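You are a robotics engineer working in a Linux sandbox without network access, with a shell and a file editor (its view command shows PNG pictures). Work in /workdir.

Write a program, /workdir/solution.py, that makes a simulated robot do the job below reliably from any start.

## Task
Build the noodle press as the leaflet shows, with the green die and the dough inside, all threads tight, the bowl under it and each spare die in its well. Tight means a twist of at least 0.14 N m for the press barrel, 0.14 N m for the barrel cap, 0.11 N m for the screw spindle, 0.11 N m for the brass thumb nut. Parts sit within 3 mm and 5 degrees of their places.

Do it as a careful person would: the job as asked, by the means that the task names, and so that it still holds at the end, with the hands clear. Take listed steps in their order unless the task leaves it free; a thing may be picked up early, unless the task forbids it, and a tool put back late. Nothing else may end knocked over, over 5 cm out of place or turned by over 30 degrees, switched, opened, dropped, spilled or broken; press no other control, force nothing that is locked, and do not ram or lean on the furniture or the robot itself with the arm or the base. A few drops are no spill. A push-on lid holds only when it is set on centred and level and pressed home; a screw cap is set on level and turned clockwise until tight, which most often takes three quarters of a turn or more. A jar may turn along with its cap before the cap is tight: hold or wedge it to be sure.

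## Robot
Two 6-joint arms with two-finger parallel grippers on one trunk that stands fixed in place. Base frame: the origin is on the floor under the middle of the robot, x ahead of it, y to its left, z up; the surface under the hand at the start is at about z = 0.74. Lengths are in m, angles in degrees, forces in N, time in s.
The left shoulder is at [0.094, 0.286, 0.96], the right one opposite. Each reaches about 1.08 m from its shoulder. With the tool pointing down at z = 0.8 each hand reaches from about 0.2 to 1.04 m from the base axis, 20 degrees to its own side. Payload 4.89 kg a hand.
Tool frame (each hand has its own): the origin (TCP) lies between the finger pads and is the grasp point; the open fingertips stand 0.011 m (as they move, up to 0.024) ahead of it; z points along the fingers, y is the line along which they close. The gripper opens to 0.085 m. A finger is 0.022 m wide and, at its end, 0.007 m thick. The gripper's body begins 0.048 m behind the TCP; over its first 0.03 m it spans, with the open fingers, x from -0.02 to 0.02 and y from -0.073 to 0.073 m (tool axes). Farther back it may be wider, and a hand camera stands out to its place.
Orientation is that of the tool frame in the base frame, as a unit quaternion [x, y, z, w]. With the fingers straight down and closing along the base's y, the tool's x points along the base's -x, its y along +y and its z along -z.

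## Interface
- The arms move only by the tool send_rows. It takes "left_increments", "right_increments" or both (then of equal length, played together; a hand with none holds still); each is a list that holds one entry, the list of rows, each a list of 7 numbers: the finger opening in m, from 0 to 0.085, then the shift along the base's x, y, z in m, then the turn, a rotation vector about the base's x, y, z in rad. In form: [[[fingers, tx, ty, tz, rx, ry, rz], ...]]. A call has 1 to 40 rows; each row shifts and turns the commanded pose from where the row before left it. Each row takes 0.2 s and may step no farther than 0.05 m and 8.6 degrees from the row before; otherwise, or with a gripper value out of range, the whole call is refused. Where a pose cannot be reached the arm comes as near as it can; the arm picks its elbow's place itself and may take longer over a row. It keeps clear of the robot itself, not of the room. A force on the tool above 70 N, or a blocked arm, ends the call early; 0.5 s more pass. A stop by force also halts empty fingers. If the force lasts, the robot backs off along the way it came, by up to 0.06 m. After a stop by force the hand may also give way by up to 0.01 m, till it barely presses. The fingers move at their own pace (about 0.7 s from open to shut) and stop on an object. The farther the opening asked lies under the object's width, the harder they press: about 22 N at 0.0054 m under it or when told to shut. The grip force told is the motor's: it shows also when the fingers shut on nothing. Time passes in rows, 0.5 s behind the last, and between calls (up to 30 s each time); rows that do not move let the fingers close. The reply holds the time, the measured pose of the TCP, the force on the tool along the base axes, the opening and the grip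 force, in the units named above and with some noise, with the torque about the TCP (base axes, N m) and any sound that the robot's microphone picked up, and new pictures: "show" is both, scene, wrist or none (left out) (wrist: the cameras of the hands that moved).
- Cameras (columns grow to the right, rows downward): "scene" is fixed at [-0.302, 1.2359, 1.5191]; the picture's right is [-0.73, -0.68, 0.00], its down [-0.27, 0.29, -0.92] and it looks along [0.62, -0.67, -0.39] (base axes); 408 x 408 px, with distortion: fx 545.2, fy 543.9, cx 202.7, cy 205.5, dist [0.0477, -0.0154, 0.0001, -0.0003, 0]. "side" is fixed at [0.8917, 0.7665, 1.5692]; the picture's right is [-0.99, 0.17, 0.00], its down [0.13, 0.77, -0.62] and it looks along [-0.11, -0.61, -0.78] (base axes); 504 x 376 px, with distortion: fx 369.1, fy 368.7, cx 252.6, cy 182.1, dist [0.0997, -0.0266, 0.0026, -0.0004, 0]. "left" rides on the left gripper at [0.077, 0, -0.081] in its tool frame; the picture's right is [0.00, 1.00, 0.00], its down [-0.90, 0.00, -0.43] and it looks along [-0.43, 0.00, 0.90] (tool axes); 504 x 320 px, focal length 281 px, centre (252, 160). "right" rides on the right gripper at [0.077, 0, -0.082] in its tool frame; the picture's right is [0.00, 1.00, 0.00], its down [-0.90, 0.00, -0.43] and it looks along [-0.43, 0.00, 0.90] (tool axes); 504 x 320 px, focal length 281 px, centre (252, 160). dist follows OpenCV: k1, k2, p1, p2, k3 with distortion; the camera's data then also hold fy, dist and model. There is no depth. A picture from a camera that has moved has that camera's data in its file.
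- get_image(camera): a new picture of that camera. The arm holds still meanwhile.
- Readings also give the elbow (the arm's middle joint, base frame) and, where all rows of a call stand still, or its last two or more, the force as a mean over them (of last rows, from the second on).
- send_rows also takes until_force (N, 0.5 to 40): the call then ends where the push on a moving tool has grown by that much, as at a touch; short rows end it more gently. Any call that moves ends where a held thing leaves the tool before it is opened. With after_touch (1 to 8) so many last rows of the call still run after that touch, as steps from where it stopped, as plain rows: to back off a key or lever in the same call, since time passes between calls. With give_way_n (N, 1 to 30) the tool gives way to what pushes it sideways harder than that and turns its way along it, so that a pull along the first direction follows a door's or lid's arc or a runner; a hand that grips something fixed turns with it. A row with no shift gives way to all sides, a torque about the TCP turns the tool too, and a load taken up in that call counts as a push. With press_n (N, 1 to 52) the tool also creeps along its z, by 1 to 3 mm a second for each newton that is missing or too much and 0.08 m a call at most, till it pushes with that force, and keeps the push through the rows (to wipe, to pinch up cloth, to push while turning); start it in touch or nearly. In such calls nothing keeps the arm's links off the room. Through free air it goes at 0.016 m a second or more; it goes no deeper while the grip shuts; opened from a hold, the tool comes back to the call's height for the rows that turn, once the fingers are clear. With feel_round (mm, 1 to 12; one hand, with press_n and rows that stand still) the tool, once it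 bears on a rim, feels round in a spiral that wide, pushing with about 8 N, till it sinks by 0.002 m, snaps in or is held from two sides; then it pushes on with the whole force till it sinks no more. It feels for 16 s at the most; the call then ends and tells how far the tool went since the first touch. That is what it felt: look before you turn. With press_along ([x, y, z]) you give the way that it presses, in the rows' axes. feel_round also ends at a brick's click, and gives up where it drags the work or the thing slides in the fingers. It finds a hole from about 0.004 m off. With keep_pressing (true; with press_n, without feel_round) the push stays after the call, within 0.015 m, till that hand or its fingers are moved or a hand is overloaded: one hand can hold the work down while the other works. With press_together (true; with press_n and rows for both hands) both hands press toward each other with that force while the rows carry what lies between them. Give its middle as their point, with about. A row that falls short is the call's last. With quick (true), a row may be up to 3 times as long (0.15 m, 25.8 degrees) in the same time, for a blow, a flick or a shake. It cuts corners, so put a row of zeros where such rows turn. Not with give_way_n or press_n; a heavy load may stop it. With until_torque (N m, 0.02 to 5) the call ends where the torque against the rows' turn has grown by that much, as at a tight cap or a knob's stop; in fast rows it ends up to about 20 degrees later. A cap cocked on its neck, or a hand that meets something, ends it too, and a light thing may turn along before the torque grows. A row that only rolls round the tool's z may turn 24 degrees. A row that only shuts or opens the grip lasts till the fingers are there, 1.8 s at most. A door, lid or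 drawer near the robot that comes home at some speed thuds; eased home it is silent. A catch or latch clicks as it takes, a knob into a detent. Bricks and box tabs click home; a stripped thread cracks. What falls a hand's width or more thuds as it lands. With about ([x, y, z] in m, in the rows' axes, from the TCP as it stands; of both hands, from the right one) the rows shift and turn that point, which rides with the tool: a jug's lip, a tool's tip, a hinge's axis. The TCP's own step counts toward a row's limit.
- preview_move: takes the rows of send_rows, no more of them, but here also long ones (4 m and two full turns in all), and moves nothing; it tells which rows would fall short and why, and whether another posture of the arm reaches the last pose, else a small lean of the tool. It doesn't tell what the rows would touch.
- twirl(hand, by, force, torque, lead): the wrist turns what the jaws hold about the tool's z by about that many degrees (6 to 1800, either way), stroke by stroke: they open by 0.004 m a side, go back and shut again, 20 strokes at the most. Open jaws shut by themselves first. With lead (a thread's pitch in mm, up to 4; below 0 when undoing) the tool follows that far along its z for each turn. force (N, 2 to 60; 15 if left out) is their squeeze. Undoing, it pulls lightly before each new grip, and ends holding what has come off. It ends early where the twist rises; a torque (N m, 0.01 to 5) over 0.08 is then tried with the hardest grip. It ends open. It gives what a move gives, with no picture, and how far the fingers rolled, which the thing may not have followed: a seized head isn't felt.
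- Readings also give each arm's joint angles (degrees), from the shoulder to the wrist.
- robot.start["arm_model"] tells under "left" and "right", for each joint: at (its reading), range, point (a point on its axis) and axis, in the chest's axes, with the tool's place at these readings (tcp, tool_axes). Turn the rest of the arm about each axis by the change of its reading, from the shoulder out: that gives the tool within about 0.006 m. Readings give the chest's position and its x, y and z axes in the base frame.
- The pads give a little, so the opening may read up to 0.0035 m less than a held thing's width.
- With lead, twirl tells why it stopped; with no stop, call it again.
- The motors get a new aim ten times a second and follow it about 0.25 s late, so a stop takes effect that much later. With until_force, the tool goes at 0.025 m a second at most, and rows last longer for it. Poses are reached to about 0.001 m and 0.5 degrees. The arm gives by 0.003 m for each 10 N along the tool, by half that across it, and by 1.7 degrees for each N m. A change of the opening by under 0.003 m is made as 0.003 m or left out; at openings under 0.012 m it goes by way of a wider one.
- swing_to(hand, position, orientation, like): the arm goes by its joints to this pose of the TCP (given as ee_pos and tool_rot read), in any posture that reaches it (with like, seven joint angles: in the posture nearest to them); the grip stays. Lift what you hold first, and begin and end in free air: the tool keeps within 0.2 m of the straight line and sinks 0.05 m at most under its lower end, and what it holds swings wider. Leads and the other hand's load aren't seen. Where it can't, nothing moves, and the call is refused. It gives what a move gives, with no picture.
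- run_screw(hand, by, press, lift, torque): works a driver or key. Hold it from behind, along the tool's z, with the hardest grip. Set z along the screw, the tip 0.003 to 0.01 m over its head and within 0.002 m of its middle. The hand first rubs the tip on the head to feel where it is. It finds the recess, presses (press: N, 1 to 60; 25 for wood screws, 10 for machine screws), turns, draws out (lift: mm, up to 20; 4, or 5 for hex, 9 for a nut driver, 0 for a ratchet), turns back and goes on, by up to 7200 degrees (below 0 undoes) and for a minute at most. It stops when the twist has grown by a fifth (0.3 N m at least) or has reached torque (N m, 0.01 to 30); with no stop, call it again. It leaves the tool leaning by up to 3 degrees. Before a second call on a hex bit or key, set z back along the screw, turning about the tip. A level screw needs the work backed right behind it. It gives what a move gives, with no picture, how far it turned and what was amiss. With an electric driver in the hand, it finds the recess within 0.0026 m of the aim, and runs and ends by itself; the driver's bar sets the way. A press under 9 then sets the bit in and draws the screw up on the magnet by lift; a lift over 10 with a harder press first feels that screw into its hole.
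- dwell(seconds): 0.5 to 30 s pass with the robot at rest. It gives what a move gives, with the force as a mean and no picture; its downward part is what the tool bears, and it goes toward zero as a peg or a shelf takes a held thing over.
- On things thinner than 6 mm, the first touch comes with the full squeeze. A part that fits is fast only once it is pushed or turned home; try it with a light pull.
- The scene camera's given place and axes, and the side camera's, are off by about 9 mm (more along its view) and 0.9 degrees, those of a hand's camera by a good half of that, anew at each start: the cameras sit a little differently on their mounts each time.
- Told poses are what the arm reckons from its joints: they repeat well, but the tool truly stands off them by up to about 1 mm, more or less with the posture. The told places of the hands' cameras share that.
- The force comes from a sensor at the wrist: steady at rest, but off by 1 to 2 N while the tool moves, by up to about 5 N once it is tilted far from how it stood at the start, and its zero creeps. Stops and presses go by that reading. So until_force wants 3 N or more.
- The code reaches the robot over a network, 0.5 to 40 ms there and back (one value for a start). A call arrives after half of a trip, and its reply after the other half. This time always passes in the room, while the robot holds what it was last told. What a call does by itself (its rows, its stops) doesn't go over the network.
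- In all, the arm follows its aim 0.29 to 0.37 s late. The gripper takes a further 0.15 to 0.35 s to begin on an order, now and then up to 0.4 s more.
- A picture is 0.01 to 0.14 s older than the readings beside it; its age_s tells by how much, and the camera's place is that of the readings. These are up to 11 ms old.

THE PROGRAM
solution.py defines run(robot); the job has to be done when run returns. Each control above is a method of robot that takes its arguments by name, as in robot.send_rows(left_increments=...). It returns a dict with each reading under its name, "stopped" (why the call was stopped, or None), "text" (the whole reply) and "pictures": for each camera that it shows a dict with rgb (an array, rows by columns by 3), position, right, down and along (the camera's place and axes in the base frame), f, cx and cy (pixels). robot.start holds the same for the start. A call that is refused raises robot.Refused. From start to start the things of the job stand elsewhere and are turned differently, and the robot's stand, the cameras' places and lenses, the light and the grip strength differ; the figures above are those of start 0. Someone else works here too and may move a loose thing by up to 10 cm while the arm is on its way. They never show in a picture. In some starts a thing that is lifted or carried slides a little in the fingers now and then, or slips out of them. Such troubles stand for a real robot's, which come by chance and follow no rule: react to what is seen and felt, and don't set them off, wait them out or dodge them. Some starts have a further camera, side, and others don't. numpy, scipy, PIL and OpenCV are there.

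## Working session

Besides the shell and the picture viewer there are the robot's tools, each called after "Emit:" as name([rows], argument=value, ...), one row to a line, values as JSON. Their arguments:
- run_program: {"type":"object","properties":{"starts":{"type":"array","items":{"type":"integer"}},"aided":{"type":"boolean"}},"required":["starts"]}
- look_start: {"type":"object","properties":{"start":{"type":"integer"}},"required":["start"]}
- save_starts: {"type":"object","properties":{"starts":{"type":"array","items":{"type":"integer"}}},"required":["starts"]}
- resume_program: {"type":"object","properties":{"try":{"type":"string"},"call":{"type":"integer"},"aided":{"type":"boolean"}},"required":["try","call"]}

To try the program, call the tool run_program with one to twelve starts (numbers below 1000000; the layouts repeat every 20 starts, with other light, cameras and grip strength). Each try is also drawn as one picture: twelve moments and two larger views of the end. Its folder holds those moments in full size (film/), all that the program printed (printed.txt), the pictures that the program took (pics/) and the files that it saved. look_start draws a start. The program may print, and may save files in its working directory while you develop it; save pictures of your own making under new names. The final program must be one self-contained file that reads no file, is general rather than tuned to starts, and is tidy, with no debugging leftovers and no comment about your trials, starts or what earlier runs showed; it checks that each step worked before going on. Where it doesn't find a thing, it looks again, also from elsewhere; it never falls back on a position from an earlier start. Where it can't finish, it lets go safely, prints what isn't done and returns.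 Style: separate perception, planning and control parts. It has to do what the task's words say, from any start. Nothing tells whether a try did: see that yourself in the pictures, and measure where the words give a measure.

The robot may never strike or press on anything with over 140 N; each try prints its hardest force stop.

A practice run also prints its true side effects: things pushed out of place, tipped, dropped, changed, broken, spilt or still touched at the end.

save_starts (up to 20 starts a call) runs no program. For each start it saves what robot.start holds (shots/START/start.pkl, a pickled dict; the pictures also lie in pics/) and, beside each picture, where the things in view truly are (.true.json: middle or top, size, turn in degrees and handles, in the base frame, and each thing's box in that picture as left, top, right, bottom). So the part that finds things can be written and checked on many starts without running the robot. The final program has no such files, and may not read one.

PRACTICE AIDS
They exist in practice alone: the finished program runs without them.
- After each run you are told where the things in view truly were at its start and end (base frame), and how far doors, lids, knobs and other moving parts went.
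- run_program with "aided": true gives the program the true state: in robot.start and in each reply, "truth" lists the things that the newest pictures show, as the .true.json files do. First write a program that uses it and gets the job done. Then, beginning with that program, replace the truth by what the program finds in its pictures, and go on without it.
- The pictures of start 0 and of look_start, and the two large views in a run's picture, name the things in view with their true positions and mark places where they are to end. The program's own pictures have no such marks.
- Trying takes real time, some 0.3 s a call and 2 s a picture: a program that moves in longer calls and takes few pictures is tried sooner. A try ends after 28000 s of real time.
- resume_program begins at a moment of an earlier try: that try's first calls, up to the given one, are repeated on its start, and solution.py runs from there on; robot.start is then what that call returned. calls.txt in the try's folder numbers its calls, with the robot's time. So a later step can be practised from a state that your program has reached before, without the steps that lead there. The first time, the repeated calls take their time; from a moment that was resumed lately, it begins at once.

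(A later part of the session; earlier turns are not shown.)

```bash
cd /workdir && ls && wc -l src/*.py
```

```text
build.py
dev
pics
runs
shots
solution.py
src
start0
tools
view
   13 src/00_header.py
   93 src/10_geometry.py
  171 src/20_shapes.py
  136 src/25_catalogue.py
  151 src/30_view.py
  216 src/35_fit.py
  148 src/40_search.py
   58 src/50_kinematics.py
  155 src/55_room.py
  201 src/60_plan.py
   37 src/65_leaflet.py
  149 src/70_arm.py
  147 src/75_lookout.py
  213 src/80_fitter.py
   85 src/90_job.py
 1973 total
```

```bash
cd /workdir && cat src/00_header.py src/10_geometry.py src/25_catalogue.py src/65_leaflet.py
```

```text
"""Builds the noodle press in the order of its leaflet.

The file has five parts: models (geometry, shapes, the catalogue of things), perception, planning, control,
and the job, which strings them together and checks every step.
"""
import itertools
from dataclasses import dataclass
from functools import cached_property, lru_cache

import cv2
import numpy as np
from scipy.spatial.transform import Rotation

# ----------------------------------------------------------------------------
# Geometry: poses are 4 x 4 matrices, lengths are metres
# ----------------------------------------------------------------------------
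MM = 0.001
UP = np.array([0.0, 0.0, 1.0])
TOOL_DOWN = np.diag([-1.0, 1.0, -1.0])


def unit(v):
    v = np.asarray(v, float)
    return v / np.maximum(np.linalg.norm(v, axis=-1, keepdims=True), 1e-12)


def turn(axis, degrees):
    """The rotation about an axis, given as 'x', 'y', 'z' or as a vector."""
    if isinstance(axis, str):
        axis = np.eye(3)['xyz'.index(axis)]
    return Rotation.from_rotvec(unit(axis) * np.radians(degrees)).as_matrix()


def pose(position=(0, 0, 0), rotation=None):
    result = np.eye(4)
    result[:3, 3] = position
    if rotation is not None:
        result[:3, :3] = rotation
    return result


def twist(step):
    """The pose for a shift and a rotation vector."""
    return pose(step[:3], Rotation.from_rotvec(step[3:]).as_matrix())


def inverse(a):
    return pose(-a[:3, :3].T @ a[:3, 3], a[:3, :3].T)


def apply(a, points):
    return np.asarray(points) @ a[:3, :3].T + a[:3, 3]


def shifted(a, shift):
    return pose(a[:3, 3] + shift, a[:3, :3])


def raised(a, height):
    return shifted(a, height * UP)


def rotation_between(a, b):
    """The rotation vector, in base axes, that turns pose a into pose b."""
    return Rotation.from_matrix(b[:3, :3] @ a[:3, :3].T).as_rotvec()


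def angle_between(u, v):
    return np.degrees(np.arccos(np.clip(unit(u) @ unit(v), -1, 1)))


def bearing(v):
    return np.degrees(np.arctan2(v[1], v[0]))


def heading(degrees):
    return turn('z', degrees)[:, 0]


def wrap(degrees, period=360.0):
    return (degrees + period / 2) % period - period / 2


def level_distance(a, b):
    return float(np.linalg.norm(a[:2, 3] - b[:2, 3]))


def lattice(*ranges):
    return np.stack(np.meshgrid(*ranges, indexing='ij'), axis=-1).reshape(-1, len(ranges))


def steps(reach, step):
    """Evenly spaced values from -reach to reach, with zero among them."""
    count = int(np.ceil(reach / step - 1e-6))
    return np.linspace(-reach, reach, 2 * count + 1)


def turned_about(a, point, rotation):
    return pose(point + rotation @ (a[:3, 3] - point), rotation @ a[:3, :3])


def tool_axes(yaw, lean=0.0):
    """Fingers down, the camera looking toward the bearing yaw, the fingertips leaning that way by lean."""
    return turn('z', yaw) @ turn('y', -lean) @ TOOL_DOWN


# ----------------------------------------------------------------------------
# The catalogue: the things on the table, each in a frame with its foot at z = 0
# ----------------------------------------------------------------------------
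@dataclass(eq=False)
class Thing:
    name: str
    shape: Shape
    colours: tuple
    period: float = 0.0     # the turn about z that brings it onto itself; 0 for a round thing
    width: float = 0.0      # between the fingers
    tips: float = 0.0       # height of the fingertips' ends when it is held from above
    waists: tuple = ()      # the width and the height, in millimetres, of each band that the fingers can take
    lying: tuple = ()       # tilt of its axis and height of its origin when it lies on its side
    squash: float = 0.0     # how far the fingers may press into a soft thing
    mark: Shape = None      # the part that shows its colours, where that is not the whole

    def __post_init__(self):
        self.mark = self.mark or self.shape

    @property
    def height(self):
        return self.shape.corners[:, 2].max()

    @property
    def postures(self):
        return ('upright', 'lying') if self.lying else ('upright',)

    def middle(self, place):
        return apply(place, self.shape.middle)


def die(name, colour):
    shape = Shape([Turned([(0, 0), (21, 0), (21, 11), (20, 12), (0, 12)])],
                  [Circle(20.6, 11.4), Circle(20.7, 0.6, 0.4), Flank((21, 1), (21, 11))])
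    return Thing(name, shape, (colour,), width=42 * MM, tips=6 * MM, waists=((42, 9),), lying=(90, 21 * MM))


def spoke_edges(angle):
    return [Line(turn('z', angle) @ [15, side, 9.5], turn('z', angle) @ [35, side, 9.5], 0.6) for side in (-3.6, 3.6)]


COLLAR_AT = (-35, 0)
WELLS_AT = {'orange die': (98, 0), 'blue die': (98, 60), 'white die': (98, -60)}

STAND = Thing('stand', Shape(
    [Block((-135, -95, 0), (135, 95, 20)), Block((-115, -30, 80), (45, 30, 86)),
     Block((-115, -30, 20), (-109, 30, 80)), Block((39, -30, 20), (45, 30, 80)),
     Turned([(18, 86), (24.3, 86), (24.3, 100), (21.5, 100), (21.5, 97), (18, 97)], COLLAR_AT),
     Block((-77.5, 36, 20), (-70.5, 43, 34)), Block((0.5, 36, 20), (7.5, 43, 34))],
    [*rectangle((-135, -95), (135, 95), 20, corner=12), *rectangle((-115, -30), (45, 30), 86),
     Circle(24.3, 100, at=COLLAR_AT), Circle(18, 97, 0.5, COLLAR_AT),
     *(Circle(22, 20, 0.7, at) for at in WELLS_AT.values())]), ('brown', 'red', 'orange'), period=360)
LEAFLET = Thing('leaflet', Shape(
    [Block((-210, 0, 0), (210, 3, 304), turn('x', -29.2)), Block((-210, 0, 0), (210, 193, 3)),
     Block((-210, 187, -32), (210, 190, 236), turn('x', 9.6))],
    [Line((-205, 0, 1), (0, 0, 1)), Line((0, 0, 1), (205, 0, 1)), Line((-205, 148, 265), (205, 148, 265), 0.3),
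     *(Line((x, 2, 4), (x, 100, 179)) for x in (-210, 210))]), ('pale',), period=360)
HOLDER = Thing('spindle holder', Shape(
    [Block((-35, -35, 0), (35, 35, 30))],
    [*rectangle((-35, -35), (35, 35), 30, 0.5, corner=6), Circle(6.8, 30, 2.0)]), ('dark',), period=90,
    mark=Shape([Turned([(0, 28), (6.5, 28), (6.5, 30), (0, 30)])]))
SAUCER = Thing('saucer', Shape([Turned([(0, 0), (37.5, 0), (37.5, 6), (0, 6)])], [Circle(37.5, 4)]), ('mint',))

GREEN_DIE, ORANGE_DIE = die('green die', 'green'), die('orange die', 'orange')
BLUE_DIE, WHITE_DIE = die('blue die', 'blue'), die('white die', 'pale')
BOWL = Thing('bowl', Shape(
    [Turned([(0, 0), (47.6, 0), (55.5, 43), (54, 44), (52.6, 43), (45.5, 3), (0, 3)])],
    [Circle(55.5, 42.4), Circle(52.7, 43), Circle(47.6, 0.6, 0.3), Flank((48.5, 3), (54.5, 39), 0.5)]),
    ('pale',), width=4 * MM)
BARREL = Thing('barrel', Shape(
    [Turned([(26, 0), (29.8, 0), (29.8, 24), (21.8, 24), (21.8, 92), (18.7, 92), (18.7, 20), (26, 20)])],
    [Circle(29.2, 0), Circle(29.3, 24), Circle(26.2, 0, 0.5), Circle(18.6, 91.6), Circle(21.7, 91.7),
     Flank((29.8, 1), (29.8, 23)), Flank((21.8, 26), (21.8, 90), 1.5)]),
    ('pale',), width=44 * MM, tips=62 * MM, waists=((44, 50),), lying=(96.8, 32.4 * MM))
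DOUGH = Thing('dough', Shape(
    [Turned([(0, 0), (14, 0), (17.2, 4), (17.2, 38), (14, 42), (0, 42)])],
    [Brow(16.2, 40.3, 1.5), Circle(16.2, 1.7, 0.4), Flank((17.2, 5), (17.2, 37))]),
    ('pale',), width=34.5 * MM, tips=27 * MM, waists=((34.5, 24),), lying=(90, 17.2 * MM), squash=2 * MM)
PISTON = Thing('piston', Shape(
    [Turned([(0, 0), (18.4, 0), (18.4, 12), (7, 12), (7, 28), (0, 28)])],
    [Circle(18.3, 11.7), Circle(6.6, 27.7), Circle(18.3, 0.4, 0.4), Flank((18.3, 1), (18.3, 11)),
     Flank((7, 13), (7, 27))]),
    ('brass',), width=14 * MM, tips=17 * MM, waists=((14, 23), (36.8, 7)), lying=(90, 18.4 * MM))
CAP = Thing('cap', Shape(
    [Turned([(24, 0), (28.8, 0), (28.8, 18), (12.1, 18), (12.1, 28), (7.8, 28), (6, 26), (6, 14), (24, 14)])],
    [Circle(28.4, 17.9), Circle(12.1, 27.9), Circle(6, 26.5), Circle(28.5, 0.3, 0.3),
     Flank((28.7, 1), (28.7, 17)), Flank((12.1, 19), (12.1, 27), 0.5)]),
    ('pale',), width=57.5 * MM, tips=4 * MM, waists=((57.5, 12),), lying=(90, 28.8 * MM))
SPINDLE = Thing('spindle', Shape(
    [Turned([(0, 0), (5.4, 0), (5.4, 54), (13.8, 54), (13.8, 66.5), (6.5, 66.5), (6.5, 78), (3.8, 78), (3.8, 92),
             (0, 92)])],
    [Circle(13.2, 54.2), Circle(13.2, 66.4), Circle(4.5, 0.3), Circle(2.5, 91.6, 0.5), Flank((5.2, 3), (5.2, 52)),
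     Flank((13.6, 55), (13.6, 65.5), 2.0), Flank((3.8, 80), (3.8, 90))]),
    ('pale',), width=27.5 * MM, tips=53 * MM, waists=((27.5, 60),), lying=(82, 5.5 * MM))
WHEEL = Thing('wheel', Shape(
    [Turned([(36.5, 0), (45, 0), (45, 9), (43, 12), (38.5, 12), (36.5, 9)]),
     Turned([(0, 0), (13.2, 0), (13.2, 12), (0, 12)]),
     Block((-37, -3.5, 2), (37, 3.5, 9.5)), Block((-3.5, -37, 2), (3.5, 37, 9.5))],
    [Circle(45, 8.5, 0.6), Circle(13.2, 11.8), *rectangle((-5.8, -5.8), (5.8, 5.8), 11.8, 2.0),
     *(edge for angle in range(0, 360, 90) for edge in spoke_edges(angle))]),
    ('red',), period=90, width=32.5 * MM, tips=2 * MM)
NUT = Thing('thumb nut', Shape(
    [Turned([(0, 0), (8.2, 0), (8.2, 6), (12.9, 6), (12.9, 17), (12, 18), (0, 18)])],
    [Circle(12.3, 17.5), Circle(12.7, 6, 0.6), Circle(8.2, 0, 0.3), Flank((12.8, 7), (12.8, 17))]),
    ('brass',), width=25.5 * MM, tips=7 * MM, waists=((25.5, 13),), lying=(90, 12.9 * MM))

SPARE_DIES = (ORANGE_DIE, BLUE_DIE, WHITE_DIE)
LOOSE_THINGS = (BOWL, WHEEL, SAUCER, BARREL, CAP, GREEN_DIE, *SPARE_DIES, DOUGH, SPINDLE, PISTON, NUT, HOLDER)

FULLY_OPEN = 0.085
CAMERA_AT = np.array([0.077, 0.0, -0.081])
CAMERA_ALONG = unit([-0.43, 0.0, 0.90])


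def fingertip_reach(opening):
    """How far the fingertips stand ahead of the TCP: the fingers swing on links as they close."""
    return float(np.sqrt(0.057 ** 2 - (opening / 2 - 0.0053) ** 2) - 0.0325)


def finger_pieces(opening):
    """A finger's pad, its back and its links: half their width along x and their outline in y and z, in millimetres."""
    half, tip = opening / 2 / MM, fingertip_reach(opening) / MM
    knuckle = (62 + half * 0.2, -64 - half * 0.5)
    return [(11, [(half, tip), (half + 7, tip), (half + 7, tip - 38), (half, tip - 38)]),
            (8, [(half + 7, tip - 2), (half + 13, tip - 9), (half + 14, tip - 38), (half + 7, tip - 38)]),
            (19, [(half + 2, tip - 39), (half + 28, tip - 42), (half + 28, tip - 54), (half + 2, tip - 52)]),
            (19, [(half + 2, tip - 45), (half + 14, tip - 45), (20, -84), (6, -84)]),
            (14, [(half + 18, tip - 50), (half + 30, tip - 45), knuckle, (knuckle[0] - 12, knuckle[1] - 8)])]


def finger_hulls(opening):
    """Convex pieces of both fingers in the tool frame, as corner points."""
    return [np.array([(x, side * y, z) for x in (-depth, depth) for y, z in outline]) * MM
            for side in (-1, 1) for depth, outline in finger_pieces(opening)]


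# ----------------------------------------------------------------------------
# Planning: the leaflet's steps. Heights are those of a part's foot over the table, in millimetres
# ----------------------------------------------------------------------------
@dataclass
class Step:
    thing: Thing
    fitting: str            # how the part goes home
    at: tuple               # where on the stand
    entry: float            # from here it comes straight down
    touch: float            # here it first bears on the press, or is let go
    home: float
    pitch: float = 0.0

    def spot(self, height, y=0.0):
        return pose(np.array([self.at[0], self.at[1] + y, height]) * MM)

    @cached_property
    def berths(self):
        if self.fitting == 'slide':
            return [Berth([self.spot(self.entry + 30, -100), self.spot(self.entry, -100), self.spot(self.entry, stop),
                           self.spot(self.home, stop)], STAND) for stop in (-25, -35, -45, -55)]
        lowest = self.touch if self.fitting == 'feed' else self.home
        return [Berth([self.spot(self.entry), self.spot(lowest)], STAND, from_above=True)]


STEPS = [*(Step(die, 'set', WELLS_AT[die.name], 34, 16, 16) for die in SPARE_DIES),
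         Step(BOWL, 'slide', COLLAR_AT, 27, 20, 20),
         Step(GREEN_DIE, 'set', COLLAR_AT, 114, 97, 97),
         Step(BARREL, 'screw', COLLAR_AT, 124, 98.3, 89, pitch=3),
         Step(DOUGH, 'feed', COLLAR_AT, 194, 158, 109),
         Step(PISTON, 'feed', COLLAR_AT, 194, 166.6, 151),
         Step(CAP, 'screw', COLLAR_AT, 194, 178.4, 169, pitch=3),
         Step(SPINDLE, 'screw', COLLAR_AT, 207, 192.8, 181, pitch=4),
         Step(WHEEL, 'key', COLLAR_AT, 279, 257, 247.7),
         Step(NUT, 'screw', COLLAR_AT, 279, 267.8, 260, pitch=1.3)]
```

```bash
cd /workdir && cat src/70_arm.py src/75_lookout.py
```

```text
# ----------------------------------------------------------------------------
# Control: one arm and its hand
# ----------------------------------------------------------------------------
class Mishap(Exception):
    """A move or a check went wrong. The job looks again and tries anew."""


class Arm:
    """Sends rows to one arm and keeps its commanded pose, which every row builds on."""
    ROWS_PER_CALL = 40
    ROW_DECIMALS = 4        # the robot rounds a row's numbers to this

    def __init__(self, robot, space):
        self.robot, self.space, self.side = robot, space, space.side
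        self.camera = Camera()
        self.load, self.grip = None, None
        self.read(robot.start)
        self.aim = self.pose.copy()
        self.jaws = min(self.opening, FULLY_OPEN)

    def read(self, reply):
        self.pose = pose(reply[self.side + '_ee_pos'], Rotation.from_quat(reply[self.side + '_tool_rot']).as_matrix())
        self.opening = reply[self.side + '_opening']
        self.squeeze = reply[self.side + '_finger_force']
        return reply.get('stopped')

    def picture(self):
        return View(self.robot.get_image(camera=self.side)['pictures'][self.side], self.camera, self.pose, self.opening)

    def rows_to(self, poses):
        """The rows that lead through the poses, each with the commanded pose that it ends in."""
        aim = self.aim
        for target in poses:
            shift, rotation = target[:3, 3] - aim[:3, 3], rotation_between(aim, target)
            count = int(max(np.linalg.norm(shift) / 0.049, np.linalg.norm(rotation) / np.radians(8.5))) + 1
            step = np.round(np.r_[shift, rotation] / count, self.ROW_DECIMALS)
            for _ in range(count):
                aim = pose(aim[:3, 3] + step[:3], twist(step)[:3, :3] @ aim[:3, :3])
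                yield [float(self.jaws), *step.tolist()], aim

    def send(self, poses, **options):
        """Runs through the poses. Returns why the robot stopped early, or None."""
        plan = list(self.rows_to(poses))
        for first in range(0, len(plan), self.ROWS_PER_CALL):
            rows, aims = zip(*plan[first:first + self.ROWS_PER_CALL])
            stopped = self.read(self.robot.send_rows(**{self.side + '_increments': [list(rows)]}, **options))
            self.aim = self.pose.copy() if stopped or 'press_n' in options else aims[-1]
            if stopped:
                return stopped
        return None

    def carry(self, poses, **options):
        """Like send, but minds the load. A soft one may lose touch for a moment and still be held."""
        for _ in range(4):
            stopped = self.send(poses, **options)
            alarm = bool(stopped) and 'left the tool' in stopped
            if self.load and (alarm or not self.load.thing.squash) and not self.holds(self.load, self.grip):
                raise Mishap(f'the {self.load.thing.name} left the fingers')
            if not alarm:
                return stopped
            poses = poses[int(np.argmin([np.linalg.norm((tool - self.pose) * [1, 1, 1, 5]) for tool in poses])):]
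        raise Mishap(f'the {self.side} hand keeps losing touch')

    def holds(self, load, grip):
        """Whether the fingers are on the load. Of a soft one only a picture tells that."""
        if load.thing.squash:
            return load.imprint.slide(self.picture()) is not None
        return abs(self.opening - grip.width) < 2.4 * MM and self.squeeze > 3

    def follow(self, poses):
        """Runs through free air and comes to rest at the last pose."""
        stopped = self.carry([*poses, poses[-1]])
        if stopped or np.linalg.norm(self.pose[:3, 3] - self.aim[:3, 3]) > 6 * MM:
            self.aim = self.pose.copy()
            raise Mishap(f'the {self.side} arm fell short' + (f': {stopped}' if stopped else ''))

    def glide(self, goal, stride=0.015):
        self.follow(self.space.line(self.aim, goal, stride))

    def travel(self, goal):
        """Goes to the goal by a way that is clear of all known things."""
        width = self.grip.width if self.load else max(self.opening, self.jaws)
        route = self.space.route(self.aim, goal, width, self.load)
        if route is None:
            raise Mishap(f'the {self.side} arm has no clear way')
        self.follow(route or [goal])

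    def probe(self, poses, force):
        """Runs slowly through the poses until the tool touches something. Returns whether it did."""
        return self.carry(poses, until_force=force) is not None

    def feel_toward(self, goal, force=3.0, stride=1.5 * MM):
        return self.probe(self.space.line(self.aim, goal, stride), force)

    def feel_round(self, force, millimetres):
        """Presses down and circles on a rim until the load sinks in."""
        self.carry([self.aim] * 3, press_n=force, feel_round=millimetres, press_along=[0, 0, -1])

    def turn_pressing(self, degrees, force):
        self.carry([turned_about(self.aim, self.aim[:3, 3], turn('z', degrees * part)) for part in (0.5, 1)],
                   press_n=force)

    def set_jaws(self, opening):
        self.jaws = min(opening, FULLY_OPEN)
        if self.send([self.aim] * 5):
            self.send([self.aim] * 5)

    def shut_on(self, thing, width):
        """Grips firmly or, a soft thing, by a last small step that keeps the fingers from striking it."""
        for opening in (width - thing.squash + 3.4 * MM, width - thing.squash) if thing.squash else (0.0,):
            self.set_jaws(opening)

    def release(self, opening):
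        self.load, self.grip = None, None
        self.set_jaws(opening)

    def twirl(self, degrees, pitch, torque=None):
        """Turns what is between the fingers. Returns how far they rolled and whether the twist ended the turn."""
        options = {'torque': torque} if torque else {}
        reply = self.robot.twirl(hand=self.side, by=degrees, force=20, lead=float(np.sign(degrees) * pitch), **options)
        stopped = self.read(reply)
        self.aim, self.jaws = self.pose.copy(), min(self.opening, FULLY_OPEN)
        return abs(reply['fingers rolled']), bool(stopped) and 'twist' in stopped


class Arms:
    """Both arms. One of them is out over the table at a time; the other waits at its side."""

    def __init__(self, robot, scene):
        chest = np.array(robot.start['chest position'])
        self.both = [Arm(robot, Workspace(side, Kinematics(robot.start['arm_model'][side], chest), scene))
                     for side in ('left', 'right')]
        self.scene, self.out = scene, None

    def park(self, arm):
        arm.travel(pose([0.35, 0.55 * arm.space.sign, self.scene.table + 0.3], tool_axes(0)))

    def use(self, space):
        """Hands over to the arm of that workspace."""
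        if self.out and self.out.space is not space:
            self.park(self.out)
        self.out = next(arm for arm in self.both if arm.space is space)
        return self.out

    def in_turn(self):
        """Both arms, the one that is out first."""
        return sorted(self.both, key=lambda arm: arm is not self.out)


# ----------------------------------------------------------------------------
# Control: moving the cameras and keeping the scene up to date
# ----------------------------------------------------------------------------
class Lookout:
    FOUND = 0.40            # the score from which a search has found a thing
    CONFIRMED = 0.50        # the support from which a thing is where it was expected
    SURVEY = [(0.42, 0.12, None), (0.42, 0.44, None), (0.68, 0.44, None), (0.68, 0.13, None),
              (0.90, 0.12, 160), (0.90, 0.42, 160)]
    ROUND_THE_STAND = [(135, -20, -0.05, 0.05), (135, 0, 0, 0), (45, 0, 0, 0), (0, 20, -0.08, 0.02),
                       (-45, 0, 0, 0), (-90, 0, -0.07, 0.06), (-135, 0, 0, 0)]

    def __init__(self, arms, scene):
        self.arms, self.scene = arms, scene

    def views_from(self, arm, tools, clearance=0.02):
        """Pictures from those of the tool poses that the arm can get to."""
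        self.arms.use(arm.space)
        views = []
        for tool in tools:
            if tool is not None and arm.space.room([tool], arm.opening, load=arm.load) > clearance:
                arm.travel(tool)
                views.append(self.picture(arm))
        return views

    def picture(self, arm):
        if arm.load:
            self.scene.put(arm.load.thing, arm.pose @ arm.load.in_hand)
        return arm.picture()

    def survey(self, offset=0.0):
        """Pictures of the whole table from above, each arm taking its own half."""
        views = []
        for arm in self.arms.in_turn():
            tools, space = [], arm.space
            for x, y, back in self.SURVEY:
                eye = np.array([x - offset, (y - offset) * space.sign, self.scene.table + 0.41])
                axes = (tool_axes(space.kinematics.outward(eye - [0.1, 0, 0]) + back * space.sign, -22) if back
                        else tool_axes(0, -15))
                choices = [pose(eye + rise * UP - axes @ CAMERA_AT, axes) for rise in (0, 0.03, 0.06)]
                tools.append(next((t for t in choices if space.room([t], arm.opening, load=arm.load) > 0.02), None))
            views += self.views_from(arm, tools)
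        return views

    def begin(self):
        """Finds the stand and the leaflet, calibrates both cameras on the stand, then finds the loose things."""
        scene, views = self.scene, []
        for arm in self.arms.both:
            arm.set_jaws(FULLY_OPEN)
        self.arms.park(self.arms.both[1])
        for offset in (0.0, 0.05, -0.03):
            views += self.survey(offset)
            for arm in self.arms.both:
                arm.camera.learn_wood([view for view in views if view.camera is arm.camera])
            scene.top = table_top(views, scene.table)
            if self.spot(views, STAND):
                break
        else:
            raise Mishap('the stand is nowhere to be seen')
        leaflet, score = find_leaflet(views, scene)
        if score > 0.8:
            scene.put(LEAFLET, leaflet)
        for arm in self.arms.in_turn():
            self.calibrate(arm)
        if LEAFLET in scene.places:
            scene.put(LEAFLET, locate(views, LEAFLET, leaflet, scene, Leeway(0.012, 2.0)).place)
        for thing in LOOSE_THINGS:
            if not self.spot(views, thing, ('lying',) if thing in (BARREL, SPINDLE) else ('upright',)):
                scene.lost[thing] = None

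    def calibrate(self, arm):
        kinematics = arm.space.kinematics
        for _ in range(4):
            over = self.scene.on_stand((-20, 0), 160)[:3, 3]
            spoke = (over - kinematics.base) * [1, 1, 0]
            over -= unit(spoke) * max(0.0, np.linalg.norm(spoke) - 0.85)
            views = self.views_from(arm, [pose(over + out * unit(spoke) + rise * UP,
                                               tool_axes(kinematics.outward(over) + yaw * arm.space.sign, lean))
                                          for yaw, lean, out, rise in self.ROUND_THE_STAND])
            place, supports = calibrate(arm.camera, views, self.scene)
            if len(supports) >= 4 and min(supports) > 0.55:
                self.scene.put(STAND, place)
                arm.camera.calibrated = True
                return
            arm.camera.mount = np.eye(4)
            self.scene.lose(STAND)
            self.find(STAND)
        raise Mishap(f'the {arm.side} camera could not be calibrated')

    def spot(self, views, thing, postures=None):
        """Searches the pictures for a thing and enters it in the scene. Returns whether it was found."""
        if thing is LEAFLET:
            place, score = find_leaflet(views, self.scene)
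            score -= 0.4
        else:
            place, score = search(views, thing, self.scene, postures or thing.postures)
        if score >= self.FOUND:
            self.scene.put(thing, raised(place, self.scene.table - place[2, 3]) if thing is STAND else place)
        return score >= self.FOUND

    def find(self, thing):
        """Looks for a lost thing: first from over its last place, then all over the table."""
        last, views = self.scene.lost[thing], []
        if last is not None:
            point = np.array([*last[:2], self.scene.table])
            for arm, yaw in itertools.product(self.arms.in_turn(), (0, 120)):
                tool = arm.space.vantage(point, 0.36, arm.opening, arm.load, yaw)
                if tool is not None:
                    views += self.views_from(arm, [tool])
                    if self.spot(views, thing):
                        return True
        for offset in (0.0, 0.05):
            views += self.survey(offset)
            for other in list(self.scene.lost):
                self.spot(views, other)
            if thing not in self.scene.lost:
                return True
        return False

    def find_lost(self, *needed):
        """Finds all that has gone astray. A thing that is not needed is given up after one search."""
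        while self.scene.lost:
            thing = STAND if STAND in self.scene.lost else next(iter(self.scene.lost))
            if not self.find(thing):
                if thing is STAND or thing in needed:
                    raise Mishap(f'the {thing.name} is nowhere to be seen')
                del self.scene.lost[thing]

    def look(self, arm, target=None):
        """Takes a picture, measures the target in it, and notes which of the things in view have gone."""
        scene, view = self.scene, self.picture(arm)
        for thing, place in list(scene.places.items()):
            if thing in scene.mounted or thing in scene.lost or (arm.load and thing is arm.load.thing):
                continue
            if thing is target or self.in_plain_view(view, thing, place):
                sighting = locate([view], thing, place, scene, resting_leeway(thing, place, 6 * MM))
                if sighting.support < (self.CONFIRMED if thing is target else 0.8 * self.CONFIRMED):
                    scene.lose(thing)
                elif thing is target:
                    scene.put(thing, sighting.place)
        return view

    def in_plain_view(self, view, thing, place):
        ray = thing.middle(place) - view.eye
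        return (np.linalg.norm(ray) < 0.4 and angle_between(ray, -UP) < 55
                and Outline(view, thing, place, self.scene).seen > (0.45 if thing is STAND else 0.7))
```

```bash
cd /workdir && cat src/80_fitter.py src/90_job.py
```

```text
# ----------------------------------------------------------------------------
# Control: taking parts, carrying them and fitting them
# ----------------------------------------------------------------------------
class Fitter:
    TORQUE = 0.26

    def __init__(self, arms, scene, planner, lookout):
        self.arms, self.scene, self.planner, self.lookout = arms, scene, planner, lookout

    def approach(self, thing, berths):
        """Hovers over the thing until it is seen where the plan has it. Returns the leg."""
        for _ in range(5):
            if thing not in self.scene.places:
                self.scene.lost.setdefault(thing, None)
            self.lookout.find_lost(thing)
            leg, expected = self.planner.next_leg(thing, berths), self.scene.places[thing]
            if leg is None:
                raise Mishap(f'there is no way to bring the {thing.name} to its place')
            arm = self.arms.use(leg.pick.space)
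            arm.jaws = leg.pick.grip.ajar
            arm.travel(arm.space.hover(leg.pick.tool(expected), arm.jaws))
            self.lookout.look(arm, thing)
            if not self.scene.lost and level_distance(expected, self.scene.places[thing]) < 3.5 * MM:
                return leg
        raise Mishap(f'the {thing.name} is not where it seems to be')

    def take(self, thing, berths):
        """Grips the thing and lifts it a little. Returns the berth for which it was taken."""
        leg = self.approach(thing, berths)
        arm, grip, place = self.arms.out, leg.pick.grip, self.scene.places[thing]
        tool = leg.pick.tool(place)
        arm.glide(backed(tool, min(0.03, np.linalg.norm(arm.aim[:3, 3] - tool[:3, 3]))))
        if arm.feel_toward(tool, force=5.0, stride=4 * MM):
            raise Mishap(f'the fingers met something on their way to the {thing.name}')
        arm.shut_on(thing, grip.width)
        in_hand = shifted(inverse(grip.tool), (inverse(arm.pose) @ tool)[:3, 3] * [1, 0, 1])
        load = Load(thing, in_hand, Imprint(self.lookout.picture(arm), thing, arm.pose @ in_hand), place[2, 2] < 0.5)
        if not thing.squash and not arm.holds(load, grip):
            arm.set_jaws(grip.ajar)
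            raise Mishap(f'the fingers missed the {thing.name}')
        arm.load, arm.grip = load, grip
        arm.glide(raised(arm.aim, 0.02), stride=0.008)
        return leg.berth

    def check_hold(self, view, berth):
        """Compares the load with its imprint. One that has slid is fit only for being put down."""
        load = self.arms.out.load
        slide = load.imprint.slide(view)
        if slide is None and load.thing.squash:
            raise Mishap(f'the {load.thing.name} left the fingers')
        if not load.slid and (slide is None or slide >= (6 if load.thing.squash else 3)):
            load.slid = True
            if berth.support:
                raise Mishap(f'the {load.thing.name} slid in the fingers')

    def hover_over(self, berth):
        """Brings the load, by sight, to where the berth's way begins. Returns the tool's poses along that way."""
        for _ in range(6):
            carrier = self.arms.out
            self.lookout.find_lost()
            arm, load = self.arms.use(carrier.space), carrier.load
            way = berth.poses(self.scene)
            stance = self.planner.stance(arm.space, load.thing, arm.grip, way, load.in_hand, arm.aim)
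            if stance is None:
                raise Mishap(f'the {load.thing.name} cannot be brought in as it is held')
            goal = stance.tool(way[0], load.in_hand)
            if np.linalg.norm(goal - arm.aim) < 0.15 and np.linalg.norm((goal - arm.aim)[:3, 3]) < 0.012:
                arm.glide(goal)
            else:
                arm.travel(goal)
            self.check_hold(self.lookout.look(arm, berth.support), berth)
            tools = [stance.tool(place, load.in_hand) for place in berth.poses(self.scene)] if not self.scene.lost else []
            if tools and np.linalg.norm((tools[0] - goal)[:3, 3]) < 2.5 * MM:
                arm.glide(tools[0])
                return tools
        raise Mishap(f'the {load.thing.name} could not be lined up')

    def let_go(self, place):
        """Opens the fingers, enters the part at this place and draws back."""
        arm = self.arms.out
        thing, ajar = arm.load.thing, arm.grip.ajar
        arm.release(ajar)
        self.scene.put(thing, place)
        self.draw_back()

    def draw_back(self):
        arm = self.arms.out
        arm.glide(arm.space.hover(arm.aim, arm.jaws))

    def put_down(self, berth):
        """Puts the load on the table or into the holder."""
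        arm = self.arms.out
        load, tool = arm.load, self.hover_over(berth)[-1]
        load.refusals += 1
        lowest = tool[2, 3] - (0.01 if load.slid else 0.0 if load.thing.squash else 3 * MM)
        arm.feel_toward(raised(tool, lowest - tool[2, 3]))
        if berth.support and arm.pose[2, 3] > tool[2, 3] + 0.015:
            arm.feel_round(5, 4)
            arm.feel_toward(raised(arm.aim, lowest - arm.aim[2, 3]))
        if arm.pose[2, 3] > tool[2, 3] + (0.015 if load.slid else 5 * MM):
            raise Mishap(f'the {load.thing.name} met something before it was down')
        self.let_go(shifted(berth.poses(self.scene)[-1], (arm.pose - tool)[:3, 3] * [1, 1, 0]))

    def fetch(self, step):
        """Carries a part, by as many legs as it needs, to over its place. Returns the tool's poses on the way in."""
        for _ in range(6):
            berth = self.take(step.thing, step.berths)
            if berth in step.berths:
                return self.hover_over(berth)
            self.put_down(berth)
        raise Mishap(f'the {step.thing.name} does not get to its place')

    def foot(self):
        """The height of the load's foot over the table, in millimetres."""
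        arm = self.arms.out
        return ((arm.pose @ arm.load.in_hand)[2, 3] - self.scene.table) / MM

    def lower_to(self, height, force=3.0):
        """Lowers the load until its foot is at that height or touches. Returns whether it touched."""
        arm = self.arms.out
        return arm.feel_toward(raised(arm.aim, (height - self.foot()) * MM), force)

    def home_of(self, step):
        return self.scene.places[STAND] @ step.spot(step.home)

    def set(self, step):
        """Sets a die into its recess."""
        self.fetch(step)
        if self.lower_to(step.home - 4) and self.foot() > step.home + 1.6:
            self.arms.out.feel_round(6, 4)
        if abs(self.foot() - step.home) > 2.6:
            raise Mishap(f'the {step.thing.name} does not go in')
        self.let_go(self.home_of(step))

    def feed(self, step):
        """Lowers a part into the barrel as far as the fingers allow and lets it go."""
        self.fetch(step)
        if self.lower_to(step.touch) and step.thing is not DOUGH:
            self.arms.out.feel_round(5, 3)
            self.lower_to(step.touch)
        if self.foot() > step.touch + 7:
            raise Mishap(f'the {step.thing.name} does not go in')
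        self.let_go(self.home_of(step))

    def key(self, step):
        """Lowers the wheel on to the square and turns it until it sinks."""
        arm = self.fetch(step) and self.arms.out
        self.lower_to(step.home - 3)
        if self.foot() > step.touch + 8:
            arm.feel_round(4, 3)
            self.lower_to(step.home - 3)
        bearing_height = self.foot()
        way = 1 if arm.space.kinematics.roll(arm.aim) > 50 else -1
        for _ in range(22):
            if self.foot() < max(step.home + 3, bearing_height - 3):
                break
            arm.turn_pressing(5 * way, 3)
        self.lower_to(step.home - 3, force=5.0)
        if self.foot() > step.home + 2.5:
            raise Mishap('the wheel does not go on to its square')
        place = self.home_of(step)
        self.let_go(pose(place[:3, 3], turn('z', bearing((arm.pose @ arm.load.in_hand)[:3, 0]))))

    def screw(self, step):
        """Sets a part on its thread and turns it until it is tight."""
        arm = self.fetch(step) and self.arms.out
        self.lower_to(step.touch - 4)
        if self.foot() > step.touch + 2.2:
            arm.feel_round(5, 3)
        if abs(self.foot() - step.touch) > 3.5:
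            raise Mishap(f'the {step.thing.name} does not sit on its thread')
        needed, turned, tight = (step.touch - step.home) / step.pitch * 360, 0.0, False
        arm.load, arm.grip = None, None
        self.scene.put(step.thing, self.home_of(step))
        while not tight and turned < needed + 700:
            rolled, tight = arm.twirl(int(np.clip(needed + 300 - turned, 360, 1800)), step.pitch, self.TORQUE)
            turned += max(rolled, 60)
        self.draw_back()
        if not tight or turned < 0.7 * needed:
            raise Mishap(f'the {step.thing.name} did not come tight in its place')

    def slide(self, step):
        """Brings the bowl in under the bridge, sets it down and pushes it against the pins."""
        if not self.bowl_in_lane(step):
            _, before, under, down = self.fetch(step)
            arm = self.arms.out
            if arm.feel_toward(before, 4.0, 4 * MM) or arm.feel_toward(under, 4.0, 4 * MM):
                raise Mishap('the bowl met something on its way in')
            arm.feel_toward(raised(down, -3 * MM))
            place = arm.pose @ arm.load.in_hand
            self.let_go(pose([*place[:2, 3], self.home_of(step)[2, 3]]))
        push = self.planner.bowl_push([arm.space for arm in self.arms.in_turn()])
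        if push is None:
            raise Mishap('there is no room to push the bowl home')
        arm, tools = self.arms.use(push[0]), push[1]
        arm.jaws = PUSH_OPENING
        arm.travel(raised(tools[0], 0.03))
        if arm.feel_toward(tools[0], 5.0, 4 * MM):
            raise Mishap('the fingers met something behind the bowl')
        arm.probe(tools, 3.0)
        self.scene.put(BOWL, self.home_of(step))
        reached = int(np.argmin([np.linalg.norm(tool - arm.aim) for tool in tools]))
        arm.follow(tools[max(reached - 6, 0):reached][::-1] or tools[:1])
        self.draw_back()

    def bowl_in_lane(self, step):
        """Whether the bowl stands on the board in line with its place."""
        if BOWL not in self.scene.places:
            return False
        x, y, z = (inverse(self.home_of(step)) @ self.scene.places[BOWL])[:3, 3] / MM
        return abs(x) < 12 and -70 < y < 5 and abs(z) < 5


# ----------------------------------------------------------------------------
# The job: every step is done, checked, and tried anew if it went wrong
# ----------------------------------------------------------------------------
class Job:
    TABLE = 0.74
    ATTEMPTS = 7

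    def __init__(self, robot):
        self.scene = Scene(self.TABLE)
        self.arms = Arms(robot, self.scene)
        self.planner = Planner(self.scene, [arm.space for arm in self.arms.both])
        self.lookout = Lookout(self.arms, self.scene)
        self.fitter = Fitter(self.arms, self.scene, self.planner, self.lookout)

    def build(self):
        self.lookout.begin()
        for step in STEPS:
            self.insist(step)

    def insist(self, step):
        for _ in range(self.ATTEMPTS):
            try:
                self.free_hands()
                getattr(self.fitter, step.fitting)(step)
                self.confirm(step)
                self.scene.mounted.append(step.thing)
                return
            except Mishap as mishap:
                print(f'{step.thing.name}: {mishap}')
                self.recover()
        raise Mishap(f'the {step.thing.name} could not be fitted')

    def confirm(self, step):
        """Measures in a picture that the part is in its place."""
        scene, thing, arm = self.scene, step.thing, self.arms.out
        if thing is DOUGH:
            tool = arm.space.vantage(scene.on_stand(step.at, 181)[:3, 3], 0.13, arm.opening)
            print('   vantage', tool is not None and round(angle_between(tool[:3, :3] @ CAMERA_ALONG, -UP)))
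            self.lookout.look(arm, STAND)
            if tool is not None:
                arm.travel(tool)
        view = self.lookout.look(arm, STAND)
        home = pose(self.fitter.home_of(step)[:3, 3], scene.places[thing][:3, :3])
        leeway = Leeway(5 * MM) if step.fitting in ('set', 'slide') else Leeway(1 * MM, 6.0 * bool(thing.period), lift=0.01)
        sighting = locate([view], thing, home, scene, leeway)
        error = (sighting.place - home)[:3, 3] / MM
        print('   confirm', thing.name, np.round(error, 1), round(sighting.support, 2), round(sighting.seen, 2))
        scene.put(thing, home)

    def recover(self):
        """Notes a part that has been dropped, and draws the hand out of where it got stuck."""
        for arm in self.arms.both:
            if arm.load and not arm.holds(arm.load, arm.grip):
                self.scene.put(arm.load.thing, arm.pose @ arm.load.in_hand)
                self.scene.lose(arm.load.thing)
                arm.release(arm.grip.ajar)
        arm = self.arms.out
        arm.send(arm.space.line(arm.aim, raised(arm.aim, 0.02) if arm.load else arm.space.hover(arm.aim, arm.jaws), 0.01))

    def free_hands(self):
        """Puts down what a hand still holds."""
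        for arm in self.arms.in_turn():
            if arm.load:
                self.arms.use(arm.space)
                self.lookout.find_lost()
                stop = self.planner.stop_for(arm.space, arm.load, arm.grip, arm.pose[:3, 3])
                if stop is None:
                    raise Mishap(f'there is no place to put the {arm.load.thing.name} down')
                self.arms.use(arm.space)
                self.fitter.put_down(stop)

    def finish(self):
        self.free_hands()
        self.arms.park(self.arms.out)


def run(robot):
    job = Job(robot)
    try:
        job.build()
    except (Mishap, robot.Refused) as failure:
        print('Stopped:', failure)
    job.finish()
    undone = [step.thing.name for step in STEPS if step.thing not in job.scene.mounted]
    print('Not done: ' + ', '.join(undone) if undone else 'The noodle press is built.')
```

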